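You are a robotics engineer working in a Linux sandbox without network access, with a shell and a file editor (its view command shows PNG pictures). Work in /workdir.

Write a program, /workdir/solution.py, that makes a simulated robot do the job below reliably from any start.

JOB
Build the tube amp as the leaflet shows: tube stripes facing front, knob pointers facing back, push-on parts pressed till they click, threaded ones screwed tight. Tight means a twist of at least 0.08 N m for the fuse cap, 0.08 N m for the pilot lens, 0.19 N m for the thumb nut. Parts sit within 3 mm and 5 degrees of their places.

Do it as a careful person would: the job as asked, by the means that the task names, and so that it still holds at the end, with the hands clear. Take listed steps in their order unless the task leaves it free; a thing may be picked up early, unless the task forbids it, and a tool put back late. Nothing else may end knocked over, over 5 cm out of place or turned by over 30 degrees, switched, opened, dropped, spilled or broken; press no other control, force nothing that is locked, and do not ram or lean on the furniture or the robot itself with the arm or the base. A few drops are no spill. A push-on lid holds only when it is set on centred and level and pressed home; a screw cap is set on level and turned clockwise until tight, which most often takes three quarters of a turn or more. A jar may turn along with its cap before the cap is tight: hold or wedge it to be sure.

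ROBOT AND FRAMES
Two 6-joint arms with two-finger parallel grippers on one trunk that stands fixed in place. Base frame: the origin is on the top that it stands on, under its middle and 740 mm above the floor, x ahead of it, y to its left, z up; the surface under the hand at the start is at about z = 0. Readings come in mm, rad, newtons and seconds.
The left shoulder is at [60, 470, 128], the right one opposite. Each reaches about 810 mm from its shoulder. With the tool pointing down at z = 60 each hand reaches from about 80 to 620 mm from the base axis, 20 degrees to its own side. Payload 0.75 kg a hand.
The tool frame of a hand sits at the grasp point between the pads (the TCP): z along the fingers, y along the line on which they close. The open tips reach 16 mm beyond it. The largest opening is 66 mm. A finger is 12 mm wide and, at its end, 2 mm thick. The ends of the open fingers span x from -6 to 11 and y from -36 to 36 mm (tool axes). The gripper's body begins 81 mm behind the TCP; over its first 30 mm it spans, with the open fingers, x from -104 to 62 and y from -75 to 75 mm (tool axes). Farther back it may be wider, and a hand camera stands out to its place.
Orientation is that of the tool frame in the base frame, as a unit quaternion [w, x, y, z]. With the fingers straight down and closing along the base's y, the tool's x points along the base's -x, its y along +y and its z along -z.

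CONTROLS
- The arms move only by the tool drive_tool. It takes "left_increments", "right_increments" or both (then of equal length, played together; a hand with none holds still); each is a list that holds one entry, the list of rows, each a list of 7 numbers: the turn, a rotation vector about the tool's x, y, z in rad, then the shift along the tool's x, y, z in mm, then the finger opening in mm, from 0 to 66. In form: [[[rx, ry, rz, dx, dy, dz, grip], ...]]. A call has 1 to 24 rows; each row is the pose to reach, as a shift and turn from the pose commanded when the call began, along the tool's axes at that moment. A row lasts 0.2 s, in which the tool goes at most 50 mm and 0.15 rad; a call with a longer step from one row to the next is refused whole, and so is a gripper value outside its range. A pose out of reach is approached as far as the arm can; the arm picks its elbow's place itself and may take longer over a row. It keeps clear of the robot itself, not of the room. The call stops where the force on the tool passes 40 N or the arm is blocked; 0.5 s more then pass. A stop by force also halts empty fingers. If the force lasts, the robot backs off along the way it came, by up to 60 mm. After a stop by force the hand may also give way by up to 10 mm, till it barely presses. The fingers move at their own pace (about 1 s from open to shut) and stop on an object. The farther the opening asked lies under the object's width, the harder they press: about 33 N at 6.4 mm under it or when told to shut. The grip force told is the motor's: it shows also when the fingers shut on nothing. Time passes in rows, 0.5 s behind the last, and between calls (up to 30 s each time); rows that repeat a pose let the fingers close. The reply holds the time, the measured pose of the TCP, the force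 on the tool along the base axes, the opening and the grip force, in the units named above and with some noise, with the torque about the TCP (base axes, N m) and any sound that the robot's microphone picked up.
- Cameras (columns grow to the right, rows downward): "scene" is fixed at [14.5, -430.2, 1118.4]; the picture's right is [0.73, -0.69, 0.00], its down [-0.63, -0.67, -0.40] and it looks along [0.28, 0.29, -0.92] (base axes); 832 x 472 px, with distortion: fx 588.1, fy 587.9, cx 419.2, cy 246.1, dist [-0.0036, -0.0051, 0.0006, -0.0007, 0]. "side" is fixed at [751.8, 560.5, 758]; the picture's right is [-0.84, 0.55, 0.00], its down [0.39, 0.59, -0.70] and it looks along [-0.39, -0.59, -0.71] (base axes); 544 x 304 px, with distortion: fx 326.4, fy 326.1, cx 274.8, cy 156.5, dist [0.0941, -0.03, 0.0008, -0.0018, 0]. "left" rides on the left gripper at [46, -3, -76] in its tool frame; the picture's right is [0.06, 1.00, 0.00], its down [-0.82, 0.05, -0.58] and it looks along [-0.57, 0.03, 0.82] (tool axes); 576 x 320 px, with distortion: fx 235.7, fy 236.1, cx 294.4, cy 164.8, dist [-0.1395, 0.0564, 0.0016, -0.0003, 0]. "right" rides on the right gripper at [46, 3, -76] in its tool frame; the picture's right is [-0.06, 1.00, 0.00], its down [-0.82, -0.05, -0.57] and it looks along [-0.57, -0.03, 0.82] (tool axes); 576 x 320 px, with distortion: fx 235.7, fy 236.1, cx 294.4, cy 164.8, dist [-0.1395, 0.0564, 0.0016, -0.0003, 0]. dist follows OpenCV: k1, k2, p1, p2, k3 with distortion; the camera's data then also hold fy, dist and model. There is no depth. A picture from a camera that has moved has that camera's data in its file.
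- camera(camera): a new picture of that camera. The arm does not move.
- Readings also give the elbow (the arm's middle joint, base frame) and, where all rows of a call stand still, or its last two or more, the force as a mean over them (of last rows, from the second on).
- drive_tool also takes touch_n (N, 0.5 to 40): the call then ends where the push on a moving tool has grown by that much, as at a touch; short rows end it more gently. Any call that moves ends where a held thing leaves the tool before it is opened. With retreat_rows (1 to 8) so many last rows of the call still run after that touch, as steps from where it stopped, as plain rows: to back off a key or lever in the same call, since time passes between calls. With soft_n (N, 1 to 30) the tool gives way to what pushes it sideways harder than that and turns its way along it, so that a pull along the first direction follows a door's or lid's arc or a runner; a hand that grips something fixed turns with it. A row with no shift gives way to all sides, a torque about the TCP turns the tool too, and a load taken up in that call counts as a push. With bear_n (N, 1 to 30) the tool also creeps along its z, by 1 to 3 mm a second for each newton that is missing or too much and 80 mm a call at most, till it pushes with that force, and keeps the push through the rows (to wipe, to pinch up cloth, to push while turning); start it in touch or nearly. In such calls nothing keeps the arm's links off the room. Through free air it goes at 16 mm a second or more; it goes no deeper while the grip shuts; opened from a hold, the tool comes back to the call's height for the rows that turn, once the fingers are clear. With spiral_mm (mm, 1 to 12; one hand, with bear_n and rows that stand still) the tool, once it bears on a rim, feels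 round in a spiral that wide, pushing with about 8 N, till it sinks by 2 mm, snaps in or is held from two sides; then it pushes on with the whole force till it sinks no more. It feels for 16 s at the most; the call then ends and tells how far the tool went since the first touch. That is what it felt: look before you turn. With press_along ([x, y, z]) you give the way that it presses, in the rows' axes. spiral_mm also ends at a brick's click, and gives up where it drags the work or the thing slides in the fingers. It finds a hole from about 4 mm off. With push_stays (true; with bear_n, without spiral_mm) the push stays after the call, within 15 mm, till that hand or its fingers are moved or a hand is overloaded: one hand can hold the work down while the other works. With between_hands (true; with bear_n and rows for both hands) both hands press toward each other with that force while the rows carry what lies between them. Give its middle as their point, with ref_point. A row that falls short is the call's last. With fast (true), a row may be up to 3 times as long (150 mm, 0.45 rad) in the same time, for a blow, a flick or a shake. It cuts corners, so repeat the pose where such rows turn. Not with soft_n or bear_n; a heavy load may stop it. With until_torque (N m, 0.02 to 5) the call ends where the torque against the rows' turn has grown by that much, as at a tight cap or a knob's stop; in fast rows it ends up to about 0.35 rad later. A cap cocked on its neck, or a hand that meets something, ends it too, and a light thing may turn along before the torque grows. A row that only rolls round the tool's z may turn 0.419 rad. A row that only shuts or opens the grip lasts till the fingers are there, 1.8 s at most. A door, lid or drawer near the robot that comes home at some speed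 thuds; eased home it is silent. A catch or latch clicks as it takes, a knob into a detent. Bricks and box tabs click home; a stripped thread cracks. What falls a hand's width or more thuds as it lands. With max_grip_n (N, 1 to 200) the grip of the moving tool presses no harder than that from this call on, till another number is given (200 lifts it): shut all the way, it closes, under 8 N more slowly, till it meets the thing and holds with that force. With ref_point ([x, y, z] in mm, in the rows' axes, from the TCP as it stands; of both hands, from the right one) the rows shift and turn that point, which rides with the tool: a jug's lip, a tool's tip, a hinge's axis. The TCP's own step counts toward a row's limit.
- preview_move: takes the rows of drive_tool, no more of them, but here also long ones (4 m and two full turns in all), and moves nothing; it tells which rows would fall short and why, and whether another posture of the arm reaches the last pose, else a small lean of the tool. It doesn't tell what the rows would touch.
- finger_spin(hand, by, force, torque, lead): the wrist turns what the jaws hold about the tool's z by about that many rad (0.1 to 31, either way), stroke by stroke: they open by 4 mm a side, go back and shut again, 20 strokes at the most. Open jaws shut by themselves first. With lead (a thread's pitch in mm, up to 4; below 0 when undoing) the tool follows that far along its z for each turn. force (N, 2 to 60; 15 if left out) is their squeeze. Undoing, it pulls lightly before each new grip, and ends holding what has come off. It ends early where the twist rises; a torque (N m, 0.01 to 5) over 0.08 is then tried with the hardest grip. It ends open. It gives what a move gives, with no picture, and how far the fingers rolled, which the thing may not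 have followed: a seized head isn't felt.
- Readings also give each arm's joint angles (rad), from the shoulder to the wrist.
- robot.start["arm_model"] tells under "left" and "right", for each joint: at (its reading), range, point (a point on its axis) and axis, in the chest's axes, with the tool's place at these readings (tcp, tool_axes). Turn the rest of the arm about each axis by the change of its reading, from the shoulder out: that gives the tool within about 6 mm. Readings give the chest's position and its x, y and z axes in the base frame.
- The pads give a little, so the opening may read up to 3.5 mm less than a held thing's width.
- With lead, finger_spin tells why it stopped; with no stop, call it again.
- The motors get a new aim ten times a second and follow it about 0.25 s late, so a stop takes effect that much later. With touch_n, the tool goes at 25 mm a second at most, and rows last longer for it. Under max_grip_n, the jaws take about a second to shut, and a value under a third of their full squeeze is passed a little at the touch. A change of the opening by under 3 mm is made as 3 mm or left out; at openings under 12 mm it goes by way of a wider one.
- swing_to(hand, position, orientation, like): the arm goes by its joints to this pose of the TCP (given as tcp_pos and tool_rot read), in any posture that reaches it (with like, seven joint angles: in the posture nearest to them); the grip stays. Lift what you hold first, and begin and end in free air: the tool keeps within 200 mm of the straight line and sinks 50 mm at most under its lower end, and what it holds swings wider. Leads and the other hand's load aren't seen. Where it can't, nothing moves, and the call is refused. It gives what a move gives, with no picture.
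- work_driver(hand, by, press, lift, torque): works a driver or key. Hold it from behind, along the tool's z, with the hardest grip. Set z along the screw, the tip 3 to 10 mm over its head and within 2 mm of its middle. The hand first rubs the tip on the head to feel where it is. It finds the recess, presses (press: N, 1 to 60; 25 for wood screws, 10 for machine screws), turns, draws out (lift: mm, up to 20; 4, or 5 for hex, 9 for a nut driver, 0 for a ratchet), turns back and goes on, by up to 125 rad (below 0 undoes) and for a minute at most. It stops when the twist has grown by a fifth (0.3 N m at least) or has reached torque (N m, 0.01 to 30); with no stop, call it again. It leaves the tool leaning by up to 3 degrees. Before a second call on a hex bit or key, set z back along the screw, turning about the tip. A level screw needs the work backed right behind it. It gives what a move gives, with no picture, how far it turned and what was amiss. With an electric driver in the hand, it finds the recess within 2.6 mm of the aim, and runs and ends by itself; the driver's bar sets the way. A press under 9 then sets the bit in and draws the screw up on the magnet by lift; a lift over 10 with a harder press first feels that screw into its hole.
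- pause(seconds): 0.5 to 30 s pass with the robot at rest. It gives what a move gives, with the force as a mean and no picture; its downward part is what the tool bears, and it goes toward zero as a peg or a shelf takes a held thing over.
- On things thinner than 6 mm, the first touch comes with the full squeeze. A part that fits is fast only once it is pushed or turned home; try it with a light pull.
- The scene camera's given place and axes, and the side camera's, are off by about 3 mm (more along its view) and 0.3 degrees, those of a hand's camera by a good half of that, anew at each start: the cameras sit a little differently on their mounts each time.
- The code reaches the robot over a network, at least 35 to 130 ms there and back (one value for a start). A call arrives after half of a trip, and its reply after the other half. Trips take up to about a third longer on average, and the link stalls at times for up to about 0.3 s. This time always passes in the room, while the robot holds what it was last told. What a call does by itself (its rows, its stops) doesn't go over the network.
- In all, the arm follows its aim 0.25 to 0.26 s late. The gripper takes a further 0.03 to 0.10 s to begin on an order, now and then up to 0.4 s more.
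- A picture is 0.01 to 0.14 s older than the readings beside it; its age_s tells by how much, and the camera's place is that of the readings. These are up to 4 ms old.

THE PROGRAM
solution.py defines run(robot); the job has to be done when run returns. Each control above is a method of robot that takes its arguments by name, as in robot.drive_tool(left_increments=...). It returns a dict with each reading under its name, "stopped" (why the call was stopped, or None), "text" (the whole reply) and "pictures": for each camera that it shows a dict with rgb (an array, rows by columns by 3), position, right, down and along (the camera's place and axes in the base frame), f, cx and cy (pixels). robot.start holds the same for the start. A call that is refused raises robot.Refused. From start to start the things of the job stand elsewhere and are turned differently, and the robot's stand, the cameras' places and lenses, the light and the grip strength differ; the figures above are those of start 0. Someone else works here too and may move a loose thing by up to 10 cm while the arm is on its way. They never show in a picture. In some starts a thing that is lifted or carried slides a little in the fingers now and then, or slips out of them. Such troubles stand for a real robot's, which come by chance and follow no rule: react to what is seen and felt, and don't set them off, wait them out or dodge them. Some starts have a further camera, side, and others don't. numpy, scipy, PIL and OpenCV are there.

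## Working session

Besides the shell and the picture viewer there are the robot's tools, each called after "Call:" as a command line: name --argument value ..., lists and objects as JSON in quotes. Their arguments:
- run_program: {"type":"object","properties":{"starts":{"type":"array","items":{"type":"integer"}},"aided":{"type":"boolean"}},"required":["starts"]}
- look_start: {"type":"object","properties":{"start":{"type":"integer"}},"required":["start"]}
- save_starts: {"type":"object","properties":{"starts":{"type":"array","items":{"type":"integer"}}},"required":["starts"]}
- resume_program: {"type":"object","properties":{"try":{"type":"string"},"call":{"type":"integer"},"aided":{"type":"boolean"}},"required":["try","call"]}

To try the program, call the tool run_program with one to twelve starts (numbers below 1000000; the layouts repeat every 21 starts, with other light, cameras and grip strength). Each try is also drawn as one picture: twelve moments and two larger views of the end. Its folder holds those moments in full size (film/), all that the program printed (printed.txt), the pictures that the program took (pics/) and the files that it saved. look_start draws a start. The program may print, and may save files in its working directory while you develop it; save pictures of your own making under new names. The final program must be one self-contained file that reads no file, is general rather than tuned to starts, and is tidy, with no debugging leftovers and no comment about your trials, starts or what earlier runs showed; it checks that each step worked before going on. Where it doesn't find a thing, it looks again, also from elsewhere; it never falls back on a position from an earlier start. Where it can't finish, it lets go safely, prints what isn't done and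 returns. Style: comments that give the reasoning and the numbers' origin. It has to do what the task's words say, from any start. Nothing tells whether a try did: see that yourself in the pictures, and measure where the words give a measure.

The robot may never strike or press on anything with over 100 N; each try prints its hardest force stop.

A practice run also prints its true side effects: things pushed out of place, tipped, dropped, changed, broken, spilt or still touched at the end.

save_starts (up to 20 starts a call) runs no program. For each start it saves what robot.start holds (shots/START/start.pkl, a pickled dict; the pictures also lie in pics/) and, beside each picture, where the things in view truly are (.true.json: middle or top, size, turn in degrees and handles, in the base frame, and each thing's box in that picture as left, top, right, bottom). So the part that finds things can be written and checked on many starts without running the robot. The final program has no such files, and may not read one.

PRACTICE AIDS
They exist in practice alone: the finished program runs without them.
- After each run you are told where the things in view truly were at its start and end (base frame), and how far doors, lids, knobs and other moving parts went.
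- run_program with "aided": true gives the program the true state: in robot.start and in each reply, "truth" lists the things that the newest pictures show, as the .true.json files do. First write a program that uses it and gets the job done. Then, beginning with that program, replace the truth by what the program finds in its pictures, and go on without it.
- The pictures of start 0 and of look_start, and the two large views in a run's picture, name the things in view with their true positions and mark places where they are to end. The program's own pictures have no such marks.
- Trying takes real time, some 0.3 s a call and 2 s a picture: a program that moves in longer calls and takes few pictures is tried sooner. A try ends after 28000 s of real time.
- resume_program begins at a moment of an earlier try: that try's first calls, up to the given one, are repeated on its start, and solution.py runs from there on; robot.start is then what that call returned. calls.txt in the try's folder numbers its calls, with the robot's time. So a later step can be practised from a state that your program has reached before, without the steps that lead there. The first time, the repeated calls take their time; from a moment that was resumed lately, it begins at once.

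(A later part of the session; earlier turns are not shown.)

```bash
cd /workdir; cat src/a_geometry.py src/b_body.py src/c_view.py
```

```text
"""Builds the tube amp of the leaflet with two arms.

Units are mm, rad, N and s. A pose is a 4 x 4 matrix; "world" is the base frame as the cameras see it.
"""
import itertools
from dataclasses import dataclass, field

import cv2
import numpy as np
from scipy.linalg import block_diag
from scipy.spatial.transform import Rotation

# ------------------------------------------------------------------------------------------------
# Geometry
# ------------------------------------------------------------------------------------------------

X, Y, Z = np.eye(3)
rad = np.radians
norm = np.linalg.norm
inv = np.linalg.inv


class Trouble(Exception):
    """A step did not work; its caller may try it again in another way."""


def unit(v):
    return v / np.maximum(norm(v, axis=-1, keepdims=True), 1e-12)


def angle_between(a, b):
    return np.arccos(np.clip((unit(a) * unit(b)).sum(-1), -1, 1))


def wrap(angle):
    return (angle + np.pi) % (2 * np.pi) - np.pi


def pose(position=(0, 0, 0), rotation=np.eye(3)):
    """One pose, or a stack of them."""
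    position = np.asarray(position, float)
    out = np.zeros(np.broadcast_shapes(position.shape[:-1], rotation.shape[:-2]) + (4, 4))
    out[..., :3, :3], out[..., :3, 3], out[..., 3, 3] = rotation, position, 1
    return out


def shift(x=0.0, y=0.0, z=0.0):
    return pose(np.stack(np.broadcast_arrays(x, y, z), -1))


def rotation(vector):
    vector = np.asarray(vector, float)
    return Rotation.from_rotvec(vector.reshape(-1, 3)).as_matrix().reshape(vector.shape[:-1] + (3, 3))


def rotation_vector(matrix):
    return Rotation.from_matrix(matrix.reshape(-1, 3, 3)).as_rotvec().reshape(matrix.shape[:-2] + (3,))


def turn(axis, angle):
    return pose(rotation=rotation(np.multiply.outer(angle, axis)))


def apply(frame, points):
    return np.asarray(points, float) @ np.swapaxes(frame[..., :3, :3], -1, -2) + frame[..., None, :3, 3]


def place_of(frame):
    return frame[..., :3, 3]


def axis_of(frame):
    return frame[..., :3, 2]


def yaw_of(frame):
    return np.arctan2(frame[..., 1, 0], frame[..., 0, 0])


def nudged(frame, twist):
    """The frame turned about its own origin and shifted, by (turn, shift) along the outer axes."""
    twist = np.asarray(twist, float)
    return pose(place_of(frame) + twist[..., 3:], rotation(twist[..., :3]) @ frame[..., :3, :3])


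def twist_between(start, end):
    """The (turn, shift) for which nudged(start, ...) is end."""
    turned = rotation_vector(end[..., :3, :3] @ np.swapaxes(start[..., :3, :3], -1, -2))
    return np.concatenate([turned, place_of(end) - place_of(start)], -1)


def aligned(frame, direction):
    """The frame with its z turned onto the direction by the shortest way."""
    about = np.cross(axis_of(frame), direction)
    return nudged(frame, np.r_[unit(about) * angle_between(axis_of(frame), direction), 0, 0, 0])


def skew(v):
    return np.array([[0, -v[2], v[1]], [v[2], 0, -v[0]], [-v[1], v[0], 0]])


def carried(offset):
    """Maps a twist at one point of a rigid body to the twist at a point that far from it."""
    out = np.eye(6)
    out[3:, :3] = -skew(offset)
    return out


def spread(degrees, mm):
    """A twist's covariance from the standard deviations of its turn and shift."""
    return np.diag(np.r_[rad(np.broadcast_to(degrees, 3)), np.broadcast_to(mm, 3)] ** 2)


@dataclass(eq=False)
class Solid:
    """A box, or a cylinder along its z, centred on its frame."""
    frame: np.ndarray
    half: np.ndarray
    round: bool = False

    def moved(self, frame):
        return Solid(frame @ self.frame, self.half, self.round)

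    def local(self, points):
        return (points - place_of(self.frame)) @ self.frame[:3, :3]

    def distance(self, points):
        """Signed distance of the points from the surface."""
        p = np.abs(self.local(points))
        if self.round:
            over = np.stack([np.hypot(p[..., 0], p[..., 1]), p[..., 2]], -1) - self.half[1:]
        else:
            over = p - self.half
        return norm(np.maximum(over, 0), axis=-1) + np.minimum(over.max(-1), 0)

    def hides(self, points, eye, grow=0.0):
        """Whether the line of sight from the eye passes through the solid before it reaches each point."""
        start, half = self.local(eye), self.half + grow
        ray = self.local(points) - start + 1e-9
        ends = np.stack([(-half - start) / ray, (half - start) / ray])
        enter, leave = ends.min(0).max(-1), ends.max(0).min(-1)
        if self.round:
            a, b = (ray[..., :2] ** 2).sum(-1), ray[..., :2] @ start[:2]
            root = np.sqrt(np.maximum(b * b - a * (start[:2] @ start[:2] - half[0] ** 2), 0))
            enter, leave = np.maximum(enter, (-b - root) / a), np.minimum(leave, (-b + root) / a)
        return (enter < leave) & (leave > 0) & ((1 - enter) * norm(ray, axis=-1) > 1.5 + 3 * max(grow, 0))


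def box(xs, ys, zs):
    spans = np.array([xs, ys, zs], float)
    return Solid(pose(spans.mean(1)), np.abs(spans[:, 1] - spans[:, 0]) / 2)


def cylinder(x, y, zs, radius):
    return Solid(shift(x, y, np.mean(zs)), np.array([radius, radius, abs(zs[1] - zs[0]) / 2]), True)


def clearance(solids, centres, radii):
    """The least gap between the solids and each set of spheres (centres: ... x n x 3)."""
    radii = np.broadcast_to(radii, centres.shape[-2])
    sets = centres.reshape(-1, len(radii), 3)
    gaps = np.full(len(sets), 25.0)  # larger gaps all count the same
    low, high = (sets - radii[:, None]).min(1), (sets + radii[:, None]).max(1)
    for solid in solids:
        reach = np.abs(solid.frame[:3, :3]) @ solid.half
        near = np.maximum(low - place_of(solid.frame) - reach, place_of(solid.frame) - reach - high).max(1) < np.maximum(gaps, 0)
        if near.any():
            gaps[near] = np.minimum(gaps[near], (solid.distance(sets[near]) - radii).min(1))
    return gaps.reshape(centres.shape[:-2])


# ------------------------------------------------------------------------------------------------
# The arms' and hands' shape
# ------------------------------------------------------------------------------------------------

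# Link lengths as in robot.start["arm_model"], taken at zero angles: the upper arm has a crank.
UPPER_ARM, CRANK, FOREARM, WRIST_TO_TCP = np.hypot(59.55, 300), np.arctan2(59.55, 300), 300.0, 199.8
JOINT_AXES = (Z, Y, Y, Z, Y, Z)
JOINT_LINKS = ((0, 0, 0), (0, 0, 0), (59.55, 0, 300), (0, 0, 200), (0, 0, 100), (0, 0, WRIST_TO_TCP))
# Inside the true ranges by about 0.12 rad, and away from the stretched elbow and the straight wrist.
JOINT_LOW = np.array([-2.0, -1.2, 0.45, -2.9, 0.22, -2.92])
JOINT_HIGH = np.array([2.0, 1.10, 2.9, 2.9, 2.08, 2.92])
HAND_DOWN = turn(Y, np.pi)
FULL_OPENING = 66.0
TIP, PAD = 16.0, 2.5  # the finger tips reach this far beyond the TCP, and their middle lies at this x

# A finger's sections from tip to root, measured in pictures of one hand taken by the other:
# z, x from, x to, and the inner and outer face counted from the tip's inner face.
FINGER = np.array([[16, -4, 8, 0, 2], [0, -8, 13, 1, 8], [-14, -12, 17, 2.5, 14], [-34, -20, 22, 4, 22],
                   [-55, -29, 32, 6, 27], [-78, -24, 26, 6, 27]], float)


def joint_frames(shoulder, joints):
    """The frame after each joint; the last one is the tool's."""
    frames, frame = [], pose(shoulder)
    for i, (axis, link) in enumerate(zip(JOINT_AXES, JOINT_LINKS)):
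        frame = frame @ pose(link) @ turn(axis, joints[..., i])
        frames.append(frame)
    return frames


def jacobian(shoulder, joints):
    """The tool's twist for a small turn of each joint."""
    frames = joint_frames(shoulder, joints)
    axes = np.array([frame[:3, :3] @ axis for frame, axis in zip(frames, JOINT_AXES)])
    levers = place_of(frames[-1]) - np.array([place_of(frame) for frame in frames])
    return np.hstack([axes, np.cross(axes, levers)]).T


def solve_joints(shoulder, tool):
    """Joint angles for the tool's poses with the elbow up and the wrist bent down; nan where out of reach."""
    x, y, z = np.moveaxis(place_of(tool) - WRIST_TO_TCP * axis_of(tool) - shoulder, -1, 0)
    out, far = np.hypot(x, y), np.sqrt(x * x + y * y + z * z)
    with np.errstate(invalid="ignore"):
        lift = np.arctan2(out, z) - CRANK - np.arccos((UPPER_ARM ** 2 + far ** 2 - FOREARM ** 2) / (2 * UPPER_ARM * far))
        elbow = np.pi + CRANK - np.arccos((UPPER_ARM ** 2 + FOREARM ** 2 - far ** 2) / (2 * UPPER_ARM * FOREARM))
    waist = np.arctan2(y, x)
    m = turn(Y, -np.nan_to_num(lift + elbow)) @ turn(Z, -waist) @ tool
    return np.stack([waist, lift, elbow, np.arctan2(m[..., 1, 2], m[..., 0, 2]),
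                     np.arccos(np.clip(m[..., 2, 2], -1, 1)), np.arctan2(m[..., 2, 1], -m[..., 2, 0])], -1)


def joint_slack(joints):
    """How far the tightest joint is inside its working range; below zero if it is outside."""
    return np.nan_to_num(np.minimum(joints - JOINT_LOW, JOINT_HIGH - joints).min(-1), nan=-1.0)


def finger_spheres():
    """One finger, filled with spheres: rows of x, y from the inner face, z and radius."""
    rows = []
    for z in (15, 12, 8, 3, -3, -11, -21, -33, -47, -64):
        x0, x1, inner, outer = (np.interp(z, FINGER[::-1, 0], FINGER[::-1, i]) for i in range(1, 5))
        radius = (outer - inner) / 2
        count = int(np.clip(np.ceil((x1 - x0) / (2 * radius)), 3, 4))
        rows += [(x, inner + radius, z, radius) for x in np.linspace(x0 + radius, x1 - radius, count)]
    return np.array(rows)


FINGER_SPHERES = finger_spheres()
# Rail, hand camera, camera bracket opposite it and wrist, within the task's bounds of the gripper's body.
BODY_SPHERES = np.array([(x, y, -95, 19) for x in (-22, 11) for y in np.linspace(-60, 60, 7)]
                        + [(32, 0, -86, 12), (49, 0, -85, 15), (-50, 0, -116, 18), (-66, 0, -116, 20)]
                        + [(x, y, z, 17) for x, z in ((-88, -102), (-80, -124)) for y in (-9, 9)]
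                        + [(0, 0, z, 37) for z in (-125, -150, -175, -200)], float)


def hand_spheres(opening):
    """The hand as spheres in tool axes: rows of x, y, z and radius."""
    finger = FINGER_SPHERES + [0, opening / 2, 0, 0]
    return np.vstack([finger, finger * [1, -1, 1, 1], BODY_SPHERES])


def arm_spheres(shoulder, joints):
    """Centres and radii of spheres that cover the forearm and the upper arm."""
    frames = joint_frames(shoulder, joints)
    root, elbow, wrist = (place_of(frames[i])[..., None, :] for i in (1, 2, 4))
    along = np.linspace(0, 1, 8)[:, None]
    return np.concatenate([root + along * (elbow - root), elbow + along * (wrist - elbow)], -2), np.full(16, 42.0)


# ------------------------------------------------------------------------------------------------
# Pictures, and fitting the edges of a model to them
# ------------------------------------------------------------------------------------------------

PAINTS = ("red", "blue", "green", "orange", "brass", "grey", "dark", "glint")


def paint_maps(rgb):
    """Which of the paints each pixel may be, a bit for each. Ratios of colours don't change with the light: the grey table has
    about 0.1 for log red/green and -0.13 for log blue/green in every camera, the boards' wood 0.33 and -0.43."""
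    red, green, blue = np.moveaxis(cv2.GaussianBlur(np.log(rgb + 12), (0, 0), 0.8), -1, 0)
    warm, cold = red - green, blue - green
    grey, dark = (warm < 0.45) & (np.abs(cold + 0.1) < 0.21), (warm < 0.6) & (cold < 0.1) & (green < np.log(65))
    glint = cv2.dilate(np.abs(cv2.Laplacian(blue, -1)), np.ones((3, 3))) > 0.1
    return np.packbits([warm > 0.7, cold > 0.2, (warm < -0.15) & (cold < -0.2), (warm > 0.48) & (cold < -0.3),
                        (np.abs(warm - 0.27) < 0.37) & (cold < -0.6), grey, dark, glint], 0, bitorder="little")[0]


def ring(x, y, z, radius, polarity=0, count=28):
    """Edge points of a level circle. An edge point is a row of position, tangent and polarity:
    +1 where the picture gets lighter outward, -1 where darker, 0 where that depends on the light."""
    a = np.linspace(0, 2 * np.pi, count, endpoint=False)
    c, s, zero = np.cos(a), np.sin(a), np.zeros(count)
    return np.c_[x + radius * c, y + radius * s, z + zero, -s, c, zero, polarity + zero]


def line(start, end, polarity=0, count=25):
    """Edge points of a straight line; "outward" is to its right, seen from above."""
    tangent = unit(np.subtract(end, start, dtype=float))
    return np.c_[np.linspace(start, end, count), np.tile(tangent, (count, 1)), np.full(count, polarity)]


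def moved_edges(frame, edges):
    return np.c_[apply(frame, edges[:, :3]), edges[:, 3:6] @ frame[:3, :3].T, edges[:, 6]]


def camera_pose(picture):
    axes = np.array([picture["right"], picture["down"], picture["along"]], float).T
    return pose(picture["position"], rotation(rotation_vector(axes)))


class View:
    """A picture with its lens and the camera's pose in the world."""

    def __init__(self, picture, camera):
        self.camera, self.frame = camera, camera_pose(picture)
        self.joints, self.tracked = None, False  # for a hand's camera: its arm's posture, and whether it made out the chassis
        rgb = np.asarray(picture["rgb"], np.float32)
        self.height, self.width = rgb.shape[:2]
        self.focal = np.array([picture["f"], picture.get("fy", picture["f"])], float)
        self.centre = np.array([picture["cx"], picture["cy"]], float)
        self.dist = np.array(picture.get("dist", np.zeros(5)), float)
        self.blocked = np.zeros(rgb.shape[:2], bool)
        # In logarithms an edge is as strong in the shade as in the light; the 25 keeps the grain of black down.
        self.log, self.paints = cv2.GaussianBlur(np.log(rgb + 25), (0, 0), 0.7), paint_maps(rgb)
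        self.doubt = spread(0.3, 3)  # of the camera's pose
        self.known_slopes = {}

    @property
    def eye(self):
        return place_of(self.frame)

    def pixels(self, local):
        """Pixels of points given in the camera's axes; far outside the picture if they can't be seen."""
        depth = np.maximum(local[..., 2], 1e-3)
        x, y = local[..., 0] / depth, local[..., 1] / depth
        k1, k2, p1, p2, k3 = self.dist
        r2 = np.minimum(x * x + y * y, 4.0)  # the lens polynomial holds only within the picture
        gain = 1 + r2 * (k1 + r2 * (k2 + r2 * k3))
        bent = np.stack([x * gain + 2 * p1 * x * y + p2 * (r2 + 2 * x * x),
                         y * gain + 2 * p2 * x * y + p1 * (r2 + 2 * y * y)], -1)
        return np.clip(bent * self.focal + self.centre, -5000, 5000)

    def project(self, points, frame=None):
        frame = self.frame if frame is None else frame
        return self.pixels((points - frame[..., None, :3, 3]) @ frame[..., :3, :3])

    def lookup(self, image, uv):
        """The image's values at the nearest pixels."""
        return image[np.clip(np.rint(uv[..., 1]), 0, self.height - 1).astype(int),
                     np.clip(np.rint(uv[..., 0]), 0, self.width - 1).astype(int)]

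    def shows(self, uv):
        """Whether these pixels are in the picture and not covered by the hand's own fingers."""
        inside = (uv > 2).all(-1) & (uv[..., 0] < self.width - 3) & (uv[..., 1] < self.height - 3)
        return inside & ~self.lookup(self.blocked, uv)

    def sees(self, points, solids=(), grow=0.0):
        seen = self.shows(self.project(points))
        for solid in solids:
            seen[seen] = ~solid.hides(points[seen], self.eye, grow)
        return seen

    def block_fingers(self, tool_in_camera, opening):
        """Masks the fingers, with three pixels to spare for the camera's mounting error."""
        mask = np.zeros(self.blocked.shape, np.uint8)
        for side in (-1, 1):
            rings = np.array([[(x, side * (opening / 2 + y), z) for x in (x0, x1) for y in (inner, outer)]
                              for z, x0, x1, inner, outer in FINGER])
            steps = np.linspace(rings[:-1], rings[1:], 5, axis=1).reshape(-1, 4, 3)
            for corners in np.concatenate([steps[:-1], steps[1:]], 1):
                local = apply(tool_in_camera, corners)
                if local[:, 2].min() > 5:
                    cv2.fillConvexPoly(mask, cv2.convexHull(np.rint(self.pixels(local)).astype(np.int32)), 1)
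        self.blocked = cv2.dilate(mask, np.ones((7, 7), np.uint8)) > 0

    def normals(self, edges, frame=None):
        """Pixels of the edge points and the picture's directions across the edges."""
        uv = self.project(edges[..., :3], frame)
        along = unit(self.project(edges[..., :3] + 0.2 * edges[..., 3:6], frame) - uv)
        return uv, np.stack([-along[..., 1], along[..., 0]], -1)

    def slopes(self, blur):
        """The direction of the strongest change of colour at each pixel, at full length only for clear edges."""
        if blur not in self.known_slopes:
            smooth = cv2.GaussianBlur(self.log, (0, 0), blur)
            both = np.stack([cv2.Sobel(smooth, -1, 1, 0), cv2.Sobel(smooth, -1, 0, 1)], -1) / 8
            channel = (both ** 2).sum(-1).argmax(-1)
            best = np.take_along_axis(both, channel[..., None, None], 2)[:, :, 0]
            best /= norm(best, axis=-1, keepdims=True) + 0.02
            best[self.blocked] = best[[0, -1]] = best[:, [0, -1]] = 0
            self.known_slopes[blur] = best.astype(np.float16)  # dozens of views are kept at a time
        return self.known_slopes[blur]

    def agreement(self, slopes, uv, across, polarity):
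        """About 1 for an edge point on a picture's edge of its direction, about 0 anywhere else."""
        slope = self.lookup(slopes, uv).astype(float)
        crossing = (slope * across).sum(-1)
        return np.where(polarity == 0, 2.75 * np.abs(crossing) - 1.75 * norm(slope, axis=-1), crossing * polarity)

    def find_edges(self, edges, reach):
        """Seeks each edge point across its edge, preferring near ones. Gives which were found, where, and the normals."""
        uv, across = self.normals(edges)
        steps = np.arange(-reach - 1, reach + 1.01, 0.5)
        grid = (uv[:, None] + steps[:, None] * across[:, None]).astype(np.float32)
        profile = cv2.remap(self.log, grid[..., 0], grid[..., 1], cv2.INTER_CUBIC, borderMode=cv2.BORDER_REPLICATE)
        change = profile[:, 2:] - profile[:, :-2]
        strength = norm(change, axis=2) * (change.sum(2) * edges[:, 6:7] >= 0)
        before, here, after, steps = strength[:, :-2], strength[:, 1:-1], strength[:, 2:], steps[2:-2]
        score = np.where((here > before) & (here >= after), np.minimum(here, 0.25), 0) * np.exp(-0.85 * (steps / reach) ** 2)
        best = np.arange(len(edges)), score.argmax(1)
        fraction = 0.25 * (before[best] - after[best]) / np.minimum(before[best] - 2 * here[best] + after[best], -1e-6)
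        found = score[best] > 0.035
        return found, (uv + (steps[best[1]] + fraction)[:, None] * across)[found], across[found]

    def find_dots(self, points, reach):
        """Seeks small dark dots. Gives which were found, and where."""
        grey = cv2.transform(self.log, np.full((1, 3), 1 / 3))
        darkness = cv2.GaussianBlur(grey, (0, 0), 2.2) - cv2.GaussianBlur(grey, (0, 0), 0.6)
        steps = np.arange(-reach, reach + 0.01, 0.25)
        offsets = np.stack(np.meshgrid(steps, steps), -1).reshape(-1, 2)
        grid = (self.project(points)[:, None] + offsets).astype(np.float32)
        values = cv2.remap(darkness, grid[..., 0], grid[..., 1], cv2.INTER_CUBIC)
        best = values.argmax(1)
        found = (np.abs(offsets[best]).max(1) < reach) & (values.max(1) > 0.025)
        return found, grid[np.arange(len(points)), best][found]


def likeness(view, shape, frames, blur):
    """For each of a stack of poses: how well the shape's edges and paints agree with the picture, from 0
    to about 1, and what share of it is in the picture."""
    frames, edges, spots = shape.sketches(frames, view.eye)
    cameras = inv(frames) @ view.frame
    uv, across = view.normals(edges, cameras)
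    shown = view.shows(uv)
    score = (view.agreement(view.slopes(blur), uv, across, edges[..., 6]) * shown).sum(-1) / (shown.sum(-1) + 1)
    if spots is not None:
        uv, paint = view.project(spots[..., :3], cameras), spots[..., 3].astype(int)
        counted = view.shows(uv) & (paint >= 0)
        right = (view.lookup(view.paints, uv) >> paint) % 2 == 1
        score = (0.15 + 0.85 * score) * (0.25 + 0.75 * ((right & counted).sum(-1) + 0.7) / (counted.sum(-1) + 1))
    return score, shown.mean(-1)


def robust_step(residuals, size, prior_offset, prior_weight, scale, noise=1.0):
    """One Gauss-Newton step for `size` unknowns with a prior, in which far-off residuals count little.
    residuals(step) gives pixels for a stack of steps. Returns the step and the information in the residuals."""
    table = residuals(np.vstack([np.zeros(size), 1e-4 * np.eye(size)]))
    slope = (table[0] - table[1:]).T / 1e-4
    weight = 1 / (1 + (table[0] / scale) ** 2) / noise ** 2
    information = slope.T @ (slope * weight[:, None])
    return np.linalg.solve(information + prior_weight,
                           slope.T @ (weight * table[0]) - prior_weight @ prior_offset), information


@dataclass
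class Fit:
    frame: np.ndarray
    information: np.ndarray  # what the picture alone tells on the frame's twist
    hits: int  # marks that lie on the picture's own
    share: float

    def alone(self, prior, covariance):
        """Takes the prior out of the fit again. Gives the twist that the picture alone speaks for, and its covariance."""
        noise = inv(self.information + 1e-3 * inv(covariance))
        return noise @ (self.information + inv(covariance)) @ twist_between(prior, self.frame), noise


def fit(view, shape, prior, covariance, solids=()):
    """Moves a shape from its prior pose till its edges and dots meet the picture's. None if too little of it is in view."""
    def visible(frame):
        edges, dots = shape.marks(apply(inv(frame), [view.eye])[0])
        places = apply(frame, dots)
        near = norm(places - view.eye, axis=1) < 1.25 * view.focal[0]  # farther dots are under 2 px
        return edges[view.sees(apply(frame, edges[:, :3]), solids)], dots[near & view.sees(places, solids)]

    def cameras(frame, twists):
        return inv(nudged(frame, twists)) @ view.frame

    weight, (edges, dots) = inv(covariance), visible(prior)
    if len(edges) < 20:
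        return None

    # The less is known, the more poses are drawn from the prior; each is also slid across the picture.
    some = edges[::1 + len(edges) // 200]
    draws = np.random.default_rng(0).multivariate_normal(np.zeros(6), covariance, 300)
    blur = np.median(np.std(view.project(some[:, :3], cameras(prior, draws[:30])), axis=0).max(-1))
    draws = np.vstack([np.zeros(6), draws[:int(np.clip(blur ** 2, 0, 300))]])
    reach = int(np.clip(2 * blur, 4, 12)) // 2 * 2
    slides, starts = np.mgrid[-reach:reach + 1:2, -reach:reach + 1:2].reshape(2, -1).T, []
    for draw, uv, across in zip(draws, *view.normals(some, cameras(prior, draws))):
        score = view.agreement(view.slopes(1.3), uv + slides[:, None], across, some[:, 6]).mean(-1)
        starts.append((score.max(), nudged(prior, draw), uv + slides[score.argmax()]))

    fits = []
    for _, frame, wanted in sorted(starts, key=lambda start: -start[0])[:4]:
        step, _ = robust_step(lambda d: (wanted - view.project(some[:, :3], cameras(frame, d))).reshape(len(d), -1),
                              6, twist_between(prior, frame), weight, 1e3)
        frame = nudged(frame, step)
        for reach in (4, 3, 2, 2):
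            edges, dots = visible(frame)
            if len(edges) < 20:
                break
            on_edge, edge_uv, across = view.find_edges(moved_edges(frame, edges), reach)
            on_dot, dot_uv = view.find_dots(apply(frame, dots), min(reach, 3)) if len(dots) else ([], np.zeros((0, 2)))

            def residuals(d):
                frames = cameras(frame, d)
                return np.hstack([((edge_uv - view.project(edges[on_edge, :3], frames)) * across).sum(-1),
                                  1.5 * (dot_uv - view.project(dots[on_dot], frames)).reshape(len(d), -1)])
            for _ in range(3):
                step, information = robust_step(residuals, 6, twist_between(prior, frame), weight, 0.3 * reach)
                frame = nudged(frame, step)
        else:
            hits = int((np.abs(residuals(np.zeros((1, 6)))) < 0.8).sum())
            fits.append(Fit(frame, information, hits, hits / (len(edges) + 2 * len(dots))))
    return max(fits, key=lambda found: found.hits, default=None)
```

```bash
cd /workdir; cat src/d_shapes.py src/e_arm.py
```

```text
# ------------------------------------------------------------------------------------------------
# What the things look like
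# ------------------------------------------------------------------------------------------------
# All sizes come from fitting these models to close hand-camera pictures taken from many sides.

class Printed:
    """A shape whose edges and dots lie on its top, so that the same ones show from anywhere above."""

    def __init__(self, edges, dots=()):
        self.edges, self.dots = np.vstack(edges), np.reshape(dots, (-1, 3))

    def marks(self, eye):
        return self.edges, self.dots

    def sketches(self, frames, eye):
        return frames, self.edges[::1 + len(self.edges) // 150], None


class Turned:
    """A shape that is round about its z. Its origin is the middle of its lower end."""

    def __init__(self, outline, rims, bends=(), glass=None, paints=(), mark=()):
        """Outline, rims and bends are pairs of z and radius. The outline bounds what is opaque, from the
        bottom up. Rims always show as edges; bends, the soft corners of a dome, only where the sight grazes
        them. Glass is a clear wall: z from, z to and radius. Paints are z, radius and colour of places on
        the surface. The mark is the edges of a stripe or pointer."""
        self.outline = np.array(outline, float)
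        self.height = self.outline[-1, 0]
        self.walls = [(*low, *high) for low, high in zip(self.outline, self.outline[1:]) if high[0] - low[0] > 1.4]
        if glass:
            self.walls.append((glass[0], glass[2], glass[1], glass[2]))
        self.rims, self.bends = (np.vstack([np.zeros((0, 7))] + [ring(0, 0, z, r, 0, int(8 + 2.4 * r)) for z, r in circles])
                                 for circles in (rims, bends))
        self.mark = np.vstack(mark) if mark else None
        spots = np.array([(r * np.cos(a), r * np.sin(a), z, PAINTS.index(paint))
                          for z, r, paint in paints for a in rad([-50, -25, 0, 25, 50])])
        # For searching: a fixed number of edge points and painted spots, as seen from every 10 degrees of height.
        self.edge_table, self.spot_table = [], []
        for angle in rad(np.arange(5, 180, 10)):
            eye = 300 * (np.sin(angle) * X + np.cos(angle) * Z) + self.height / 2 * Z
            edges, shown = self.marks(eye)[0], ~self.covers(spots[:, :3], eye)
            self.edge_table.append(edges[np.linspace(0, len(edges) - 1, 60).astype(int)])
            self.spot_table.append(np.c_[spots[:, :3], np.where(shown, spots[:, 3], -1)])
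        self.edge_table, self.spot_table = np.array(self.edge_table), np.array(self.spot_table)

    def facing(self, points, eye, dz):
        """Above zero where the wall dz higher than each point is turned toward the eye."""
        z, radius = points[:, 2] + dz, np.hypot(points[:, 0], points[:, 1])
        slope = (np.interp(z + 0.01, *self.outline.T) - np.interp(z - 0.01, *self.outline.T)) / 0.02
        return (np.c_[points[:, :2], -slope * radius] * (eye - points)).sum(1)

    def covers(self, points, eye):
        """Whether the shape hides these points of its own from the eye."""
        ray = points[..., None, :] + unit(eye - points)[..., None, :] * np.geomspace(1, 70, 16)[:, None]
        radius = np.interp(ray[..., 2], *self.outline.T, left=0, right=0)
        return (np.hypot(ray[..., 0], ray[..., 1]) < radius - 0.2).any(-1)

    def marks(self, eye):
        """The edges that an eye at this place sees, and no dots."""
        grazed = self.facing(self.bends[:, :3], eye, -0.1) * self.facing(self.bends[:, :3], eye, 0.1) < 0
        edges = [self.rims, self.bends[grazed]]
        for z0, r0, z1, r1 in self.walls:
            graze = (r0 + (r1 - r0) / (z1 - z0) * (eye[2] - z0)) / np.hypot(*eye[:2])
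            for side in (-1, 1) * int(abs(graze) < 1):
                a = np.arctan2(eye[1], eye[0]) + side * np.arccos(graze)
                out, count = np.array([np.cos(a), np.sin(a), 0]), int(np.ceil((z1 - z0) / 2.5))
                edges.append(line(r0 * out + z0 * Z, r1 * out + z1 * Z, 0, 2 * count + 1)[1::2])
        edges = np.vstack(edges)
        return edges[~self.covers(edges[:, :3], eye)], np.zeros((0, 3))

    def shows_mark(self, eyes, cosine=0.3):
        """Whether the mark is turned well toward these eyes: a pointer lies on the top, a stripe on the wall."""
        middle = self.mark[:, :3].mean(0)
        outward = Z if middle[2] >= self.height else unit(middle * [1, 1, 0])
        return unit(eyes - middle) @ outward > cosine

    def sketches(self, frames, eye):
        """The frames turned to face the eye, and the tabled edges and spots for each."""
        x, y, z = np.einsum("ni,nij->jn", eye - place_of(frames), frames[:, :3, :3])
        row = np.minimum(np.arctan2(np.hypot(x, y), z - self.height / 2) // rad(10), 17).astype(int)
        return frames @ turn(Z, np.arctan2(y, x)), self.edge_table[row], self.spot_table[row]


class Marked:
    """A turned shape together with its stripe or pointer, once it is known roughly where that is."""

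    def __init__(self, shape):
        self.shape = shape

    def marks(self, eye):
        edges, dots = self.shape.marks(eye)
        return np.vstack([edges] + [self.shape.mark] * int(self.shape.shows_mark(eye))), dots


def rectangle(x, y, z, polarity=0, count=25, corner=6):
    """Edge points of a level rectangle with these half sides, without its corners."""
    corners = np.array([(-x, -y, z), (x, -y, z), (x, y, z), (-x, y, z)], float)
    return np.vstack([line(a + corner * unit(b - a), b - corner * unit(b - a), polarity, count)
                      for a, b in zip(corners, np.roll(corners, -1, 0))])


# The chassis's frame lies on the table under the middle octal socket; x runs to the right and y to the back.
PLATE = 56.0
FUSE_AT, LENS_AT = (-155.0, -82.0), (157.0, -82.0)
KNOBS_AT = [(x, -72.0) for x in (34.0, 73.0, 112.0)]
SMALL_AT = [(x, -60.0) for x in (-104.0, -58.0, -12.0)]
CLAMPS_AT = [(x, 74.0) for x in (-29.0, 29.0)]
OCTALS_AT = [(x, 0.0) for x in (-58.0, 0.0, 58.0)]
POSTS_AT = [(x, 0.0) for x in (-104.0, 104.0)]
FUSE_TOP, LENS_TOP, SHAFT_TOP, SMALL_TOP, CLAMP_TOP, OCTAL_TOP = 79.0, 66.0, 70.0, 64.5, 68.0, 71.0
POST_TOP, STUD_TOP = 160.0, 180.0

CHASSIS = Printed(
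    [ring(*at, OCTAL_TOP - 0.55, 17.8, 0, 40) for at in OCTALS_AT]
    + [ring(*at, SMALL_TOP, 12.1, -1) for at in SMALL_AT] + [ring(*at, SMALL_TOP - 1, 6.2, 1, 20) for at in SMALL_AT]
    + [ring(*at, CLAMP_TOP, 15.7, 1, 36) for at in CLAMPS_AT]
    + [ring(*FUSE_AT, FUSE_TOP, 8.9, 0, 20), ring(*LENS_AT, LENS_TOP - 0.4, 10, 0, 20), ring(*LENS_AT, LENS_TOP, 7.5, 0, 20),
       line((-178.8, 105, 53.5), (-178.8, -105, 53.5), -1), line((178.8, -105, 53.5), (178.8, 105, 53.5), -1),
       line((170, 110.1, 52), (-170, 110.1, 52), -1, 40), line((-170, -110.1, 52), (170, -110.1, 52), -1, 40)],
    # Printed dots round the knob shafts, and the octal sockets' pin holes but for the two beside the keyway.
    [(x + 16.2 * np.sin(a), y + 16.2 * np.cos(a), PLATE) for x, y in KNOBS_AT for a in rad(np.arange(-135, 136, 27))]
    + [(x + 8.9 * np.cos(a), y + 8.9 * np.sin(a), OCTAL_TOP) for x, y in OCTALS_AT for a in rad(np.arange(-22.5, 203, 45))])
CHASSIS_BODY = box((-184, 184), (-110, 110), (0, PLATE))
CHASSIS_FITTINGS = (
    [box((side * 88, side * 171), (63, 96), (PLATE, PLATE + 62)) for side in (-1, 1)]
    + [box((side * 99, side * 160), (50, 108), (PLATE, PLATE + 54)) for side in (-1, 1)]
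    + [cylinder(*at, (PLATE, POST_TOP), 7) for at in POSTS_AT] + [cylinder(*at, (POST_TOP, STUD_TOP), 3) for at in POSTS_AT]
    + [cylinder(*at, (PLATE, OCTAL_TOP), 18) for at in OCTALS_AT] + [cylinder(*at, (PLATE, SMALL_TOP), 12) for at in SMALL_AT]
    + [cylinder(*at, (PLATE, CLAMP_TOP), 18) for at in CLAMPS_AT] + [cylinder(*at, (PLATE, SHAFT_TOP), 3) for at in KNOBS_AT]
    + [cylinder(*FUSE_AT, (PLATE, FUSE_TOP), 9), cylinder(*LENS_AT, (PLATE, LENS_TOP), 10)])

# Two boards hold the parts: one has rings for the tubes, the other rings for fuse and lens and rests for the guard.
BOARD_TOP = 8.0
BOARD_BODY = box((-126, 126), (-99, 99), (0, BOARD_TOP))
SMALL_RINGS, BIG_RINGS = ([(x, y) for y in (-62.0, 0.0, 62.0)] for x in (-96.0, -32.0))
FUSE_RING, LENS_RING = (90.0, 68.0), (90.0, 12.0)
TUBE_BOARD = Printed([rectangle(126, 99, BOARD_TOP, 0, 30)] + [ring(*at, 16, 13.3, 1, 12) for at in SMALL_RINGS]
                     + [ring(*at, 23.5, 18, 1, 12) for at in BIG_RINGS])
TUBE_BOARD_FITTINGS = [cylinder(*at, (0, 16), 13.5) for at in SMALL_RINGS] + [cylinder(*at, (0, 23.5), 18) for at in BIG_RINGS]
KNOB_BOARD = Printed([rectangle(126, 99, BOARD_TOP, 0, 30), ring(*FUSE_RING, 30, 8.9, 0, 20), ring(*FUSE_RING, 30, 3.7, 0, 10),
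                      ring(*LENS_RING, 16, 10.4, 0, 20), ring(*LENS_RING, 16, 6.4, 0, 14)])
KNOB_BOARD_FITTINGS = ([cylinder(*FUSE_RING, (0, 30), 9), cylinder(*LENS_RING, (0, 16), 10.5)]
                       + [box((x - 6, x + 6), (-90, -30), (0, 20)) for x in (-65, 65)])

# The leaflet stands on a wedge, 422 wide, and leans back by 28 degrees. Its frame lies at the middle of its foot.
LEAN = turn(Y, rad(28))
LEAFLET = Printed([moved_edges(LEAN, edges) for edges in (line((0, 205, 1), (0, -205, 1), -1, 60),
                                                          line((0, 211, 10), (0, 211, 200)), line((0, -211, 10), (0, -211, 200)))])
LEAFLET_BODY = box((0, 150), (-213, 213), (-80, 310)).moved(LEAN)


def octal_tube(height, base):
    """A big tube: spigot, base with its stripe, and in the glass a mica disc, the anode and a mirror dome."""
    dome = [(height - 8, 13.4), (height - 4, 11.2)]
    return Turned([(0, 4), (14, 4), (14, 15.8), (34, 15.8), (34, 4), (42, 4), (42, 13), (42.6, 13), (42.6, 7),
                   (height - 12.3, 7), (height - 12.3, 14.2), *dome, (height + 0.8, 0)],
                  [(14, 15.8), (34, 15.8), (42.6, 13), (42.6, 7), (height - 12.3, 14.2)], dome, (34, height - 11, 14.3),
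                  [(20, 15.8, base), (28, 15.8, base), (52, 7, "dark"), (height - 22, 7, "dark")],
                  [line((3.1, -16.1, 17), (3.1, -16.1, 32), -1, 10), line((-3.1, -16.1, 32), (-3.1, -16.1, 17), -1, 10)])


GUARD_BODY = box((-118, 118), (-23, 23), (0, 8))
LENS_DOME = [(20.3, 8.3), (22.7, 6.9), (24.1, 3.9)]
SMALL_DOME = [(46.4, 10), (50.8, 7.6)]
SHAPES = {
    "fuse cap": Turned([(0, 3), (21.3, 3), (21.3, 12.1), (35, 12.1)], [(0, 3), (21.3, 12.1), (35, 12.1)],
                       paints=[(2, 3, "glint"), (19, 3, "glint"), (28, 12.1, "grey"), (35, 6, "grey")]),
    "pilot lens": Turned([(0, 6), (7, 6), (7, 11.7), (18, 11.7), (18, 9.1), *LENS_DOME, (24.6, 0)],
                         [(0, 6), (7, 6), (7, 11.7), (18, 11.7), (18, 9.1)], LENS_DOME,
                         paints=[(*at, "green") for at in LENS_DOME] + [(3, 6, "glint"), (12, 11.7, "glint")]),
    "knob": Turned([(0, 12.5), (2, 12.5), (2, 10.9), (18, 10.3)], [(0, 3.2), (1, 12.5), (18, 10.3)],
                   paints=[(0, 8, "dark"), (1, 12.5, "dark"), (7, 10.7, "dark"), (13, 10.5, "dark"), (18, 7, "grey")],
                   # So many points, because the pointer's edges are far clearer than the black outline.
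                   mark=[line((1.3, 1.5, 18.7), (1.3, 10, 18.7), -1, 100), line((-1.3, 10, 18.7), (-1.3, 1.5, 18.7), -1, 100)]),
    "small tube": Turned([(0, 1), (14, 1), (14, 9.3), (14.5, 9.3), (14.5, 5.1), (43.6, 5.1), (43.6, 10.3), *SMALL_DOME, (54.7, 0)],
                         [(14.5, 9.3), (14.5, 5.1), (43.6, 10.3)], SMALL_DOME, (7, 45, 10.5),
                         [(z, 5.1, "dark") for z in (19, 26, 33)] + [(52.5, 4, "grey")]),
    "shield": Turned([(0, 14.8), (10, 14.8), (13, 14.3), (60.2, 14.3), (62, 13)], [(0, 14.8), (0, 13.5), (62, 13), (62, 6.7)],
                     [(60.2, 14.3)], paints=[(z, 14.3, "red") for z in (15, 31, 47)] + [(62, 10, "red")]),
    "capacitor": Turned([(0, 13), (1, 14), (75, 14), (76, 13)], [(76, 11.5)], [(0, 13), (1, 14), (75, 14), (76, 13)],
                        paints=[(z, 14, "blue") for z in (15, 38, 61)] + [(0, 6, "blue"), (76, 6, "grey")]),
    "power tube": octal_tube(92, "dark"),
    "rectifier": octal_tube(84, "orange"),
    "guard": Printed([rectangle(118, 23, 8, 0, 20)] + [ring(x, 0, 8, 3.6, 0, 14) for x in (-104, 104)]
                     + [line((x + 2.6 * side, -14 * side, 8.4), (x + 2.6 * side, 14 * side, 8.4), -1, 4)
                        for x in np.arange(-78, 79, 12) for side in (-1, 1)]),
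    "thumb nut": Turned([(0, 7), (4, 7), (4, 12.8), (14, 12.8)], [(0, 3.1), (0, 7), (4, 12.8), (14, 12.8), (14, 3.1)],
                        paints=[(4, 10, "brass"), (9, 12.8, "brass"), (14, 10, "brass"), (14, 6, "brass")]),
}




# ------------------------------------------------------------------------------------------------
# An arm: where it truly is, and how to get it where it should be
# ------------------------------------------------------------------------------------------------

# A joint comes to rest this far behind its command (friction) and this far below it (weight).
FRICTION = np.array([2.7, 15.0, 6.0, 2.5, 3.2, 3.4]) * 1e-3
SAG = np.array([0.0, 14.0, 5.0, 0.0, 3.0, 0.0]) * 1e-3
STIFFNESS = np.array([170, 220, 390, 62, 150, 20]) * 1e3  # N mm per rad, from pushing on the chassis
# What the readings leave open, as standard deviations: the joints' zeros, the twist of the arm's stand
# against the chassis as the scene camera has placed it, and the twist of the camera on its mount.
ERROR_SIZES = np.r_[rad([0.8, 0.5, 0.7, 2.0, 2.5, 3.0]), rad([0.2, 0.2, 0.6]), 6, 6, 1, rad([0.17] * 3), 1.3, 1.3, 1.8]
VIEW_ERROR = spread(0.08, 0.25)  # what these errors leave unexplained of a camera's pose
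ROW_TURN, ROW_SHIFT, ROWS = 0.14, 46.0, 20  # under drive_tool's limits, and a call stays under half a turn


class Arm:
    """Joint angles here are those read; poses are true ones, as far as the pictures have taught the errors."""

    def __init__(self, robot, side):
        self.robot, self.side = robot, side
        model = robot.start["arm_model"][side]
        self.shoulder = np.add(robot.start["chest position"], model["point"][1])
        self.errors, self.doubt = np.zeros(18), np.diag(ERROR_SIZES ** 2)
        self.opening, self.part, self.clicks = FULL_OPENING, None, 0
        self.note(robot.start)
        self.command, self.friction = self.joints - SAG, np.zeros(6)  # the latter: how far the command leads each joint
        self.nominal_mount = inv(joint_frames(self.shoulder, self.joints)[-1]) @ camera_pose(robot.start["pictures"][side])

    def note(self, reply):
        """Takes over the readings of a reply."""
        w, *xyz = reply[self.side + "_tool_rot"]
        self.joints = solve_joints(self.shoulder, pose(reply[self.side + "_tcp_pos"], Rotation.from_quat([*xyz, w]).as_matrix()))
        self.width, self.force = reply[self.side + "_width"], np.array(reply[self.side + "_ft_force"])
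        self.torque, self.reply = np.array(reply[self.side + "_wrist_torque"]), reply
        self.clicks += "snap" in reply["text"]
        return reply

    @property
    def stand(self):
        return pose(self.shoulder) @ nudged(np.eye(4), self.errors[6:12]) @ pose(-self.shoulder)

    @property
    def mount(self):
        return self.nominal_mount @ nudged(np.eye(4), self.errors[12:])

    @property
    def tool(self):
        return self.tool_at(self.joints)

    def tool_at(self, joints):
        return self.stand @ joint_frames(self.shoulder, joints + self.errors[:6])[-1]

    def joints_for(self, tool):
        return solve_joints(self.shoulder, inv(self.stand) @ tool) - self.errors[:6]

    def error_slopes(self, joints=None):
        """How each error twists the camera."""
        joints = self.joints if joints is None else joints
        tool = self.tool_at(joints)
        camera = tool @ self.mount
        return np.hstack([carried(place_of(camera) - place_of(tool)) @ jacobian(self.shoulder, joints + self.errors[:6]),
                          carried(place_of(camera) - self.shoulder), np.kron(np.eye(2), camera[:3, :3])])

    def picture(self):
        reply = self.robot.camera(camera=self.side)
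        picture = reply["pictures"][self.side]
        self.clicks += "snap" in reply["text"]
        # The arm creeps on a little after a move, and the picture comes with the fresher reading.
        self.joints = solve_joints(self.shoulder, camera_pose(picture) @ inv(self.nominal_mount))
        view = View(picture, self.side)
        view.joints = self.joints
        view.block_fingers(inv(self.mount), self.width)
        self.locate(view)
        return view

    def locate(self, view):
        """Gives a view of this hand its pose, by the errors as they are known now."""
        slopes = self.error_slopes(view.joints)
        view.frame, view.doubt = self.tool_at(view.joints) @ self.mount, slopes @ self.doubt @ slopes.T + VIEW_ERROR

    def drive(self, rows, **options):
        """Plays rows of turn and shift with the fingers' present order. Gives why it stopped, if it did."""
        rows = np.c_[rows, np.full(len(rows), self.opening)]
        stopped = self.note(self.robot.drive_tool(**{self.side + "_increments": [rows.tolist()]}, **options))["stopped"]
        if stopped:
            self.command, self.friction = self.joints, np.clip(SAG, -FRICTION, FRICTION)  # a stop sets the command to the reading
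        return stopped

    def strain(self, joints, force, point):
        """How far the command must lead the soft joints for the tool's point to push straight down with this force.
        A command that merely lies lower would also push sideways, and so tilt the part or slide the chassis."""
        lever = self.tool_at(joints)[:3, :3] @ point
        return -force * np.r_[np.cross(lever, Z), Z] @ jacobian(self.shoulder, joints + self.errors[:6]) / STIFFNESS

    def follow(self, path, rest=0, force=0.0, point=(0, 0, 0), pace=ROW_SHIFT, **options):
        """Moves through these joint angles, leading each joint by its friction, and pushing down if a force is given.
        The command goes at most `pace` mm a row and stands still for `rest` rows at the end."""
        leads = [self.friction]
        for step in np.diff(np.vstack([self.joints, path]), axis=0):
            # A step of a tenth of the friction isn't worth turning the lead round, which is itself that uncertain.
            leads.append(np.clip(leads[-1] + 10 * step, -FRICTION, FRICTION))
        strains = np.array([self.strain(joints, force, point) for joints in path]) if force else 0
        commands = np.vstack([self.command, np.add(path, leads[1:]) - SAG + strains])
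        while True:
            poses = joint_frames(self.shoulder, commands)[-1]
            steps = twist_between(poses[:-1], poses[1:])
            long = np.flatnonzero((norm(steps[:, :3], axis=1) > ROW_TURN) | (norm(steps[:, 3:], axis=1) > pace))
            if not len(long):
                break
            commands = np.insert(commands, long + 1, (commands[long] + commands[long + 1]) / 2, axis=0)
        poses = np.concatenate([poses] + [poses[-1:]] * rest)
        for first in range(0, len(poses) - 1, ROWS):
            rows = inv(poses[first]) @ poses[first + 1:first + 1 + ROWS]
            stopped = self.drive(np.c_[rotation_vector(rows[:, :3, :3]), place_of(rows)], **options)
            if stopped:
                return stopped
        self.command, self.friction = commands[-1], leads[-1]
        if not force:  # in free air the readings show where the command truly lies
            self.friction = 0.7 * self.friction + 0.3 * np.clip(self.command + SAG - self.joints, -FRICTION, FRICTION)
            self.command = self.joints + self.friction - SAG
        return None

    def line(self, goal, step):
        """Joint angles along the straight line to a pose."""
        twist = twist_between(self.tool, goal)
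        count = int(np.ceil(max(norm(twist[3:]) / step, norm(twist[:3]) / 0.1, 1e-6)))
        path = self.joints_for(nudged(self.tool, np.linspace(0, 1, count + 1)[1:, None] * twist))
        if joint_slack(path).min() < -0.1 or np.abs(np.diff(np.vstack([self.joints, path]), axis=0)).max() > 1.0:
            raise Trouble(f"the {self.side} arm can't go straight there")
        return path

    def glide(self, goal, step=12.0, **options):
        return self.follow(self.line(goal, step), **options)

    def settle(self, goal, point=(0, 0, 0), across=1.2, upright=1.8):
        """Goes straight to a pose and corrects till a point of the tool is within these mm of its place.
        Each move ends about 1 mm off by chance, so finer limits only mean more tries."""
        for _ in range(4):
            off = (apply(self.tool, [point]) - apply(goal, [point]))[0]
            if norm(off[:2]) < across and abs(off[2]) < upright and norm(twist_between(self.tool, goal)[:3]) < rad(1):
                return
            # The shoulder has the most friction, and leaving the height as it is mostly spares it a reversal.
            stopped = self.glide(shift(z=off[2] * (abs(off[2]) < upright)) @ goal, rest=1)
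            if stopped:
                raise Trouble(f"the {self.side} arm was stopped: {stopped}")

    def relax(self):
        """Takes the push off, and stays where it is."""
        self.friction = np.zeros(6)
        self.follow([self.joints], pace=15)

    def feel_for_hole(self, radius):
        """Bears down lightly and feels round for the hole that a held part has missed."""
        self.drive(np.zeros((2, 6)), bear_n=8, spiral_mm=radius, press_along=(-self.tool[2, :3]).tolist())
        self.command, self.friction = self.joints, np.clip(SAG, -FRICTION, FRICTION)

    def set_fingers(self, opening, **options):
        self.opening = float(np.clip(opening, 0, FULL_OPENING))
        self.drive(np.zeros((1, 6)), **options)
```

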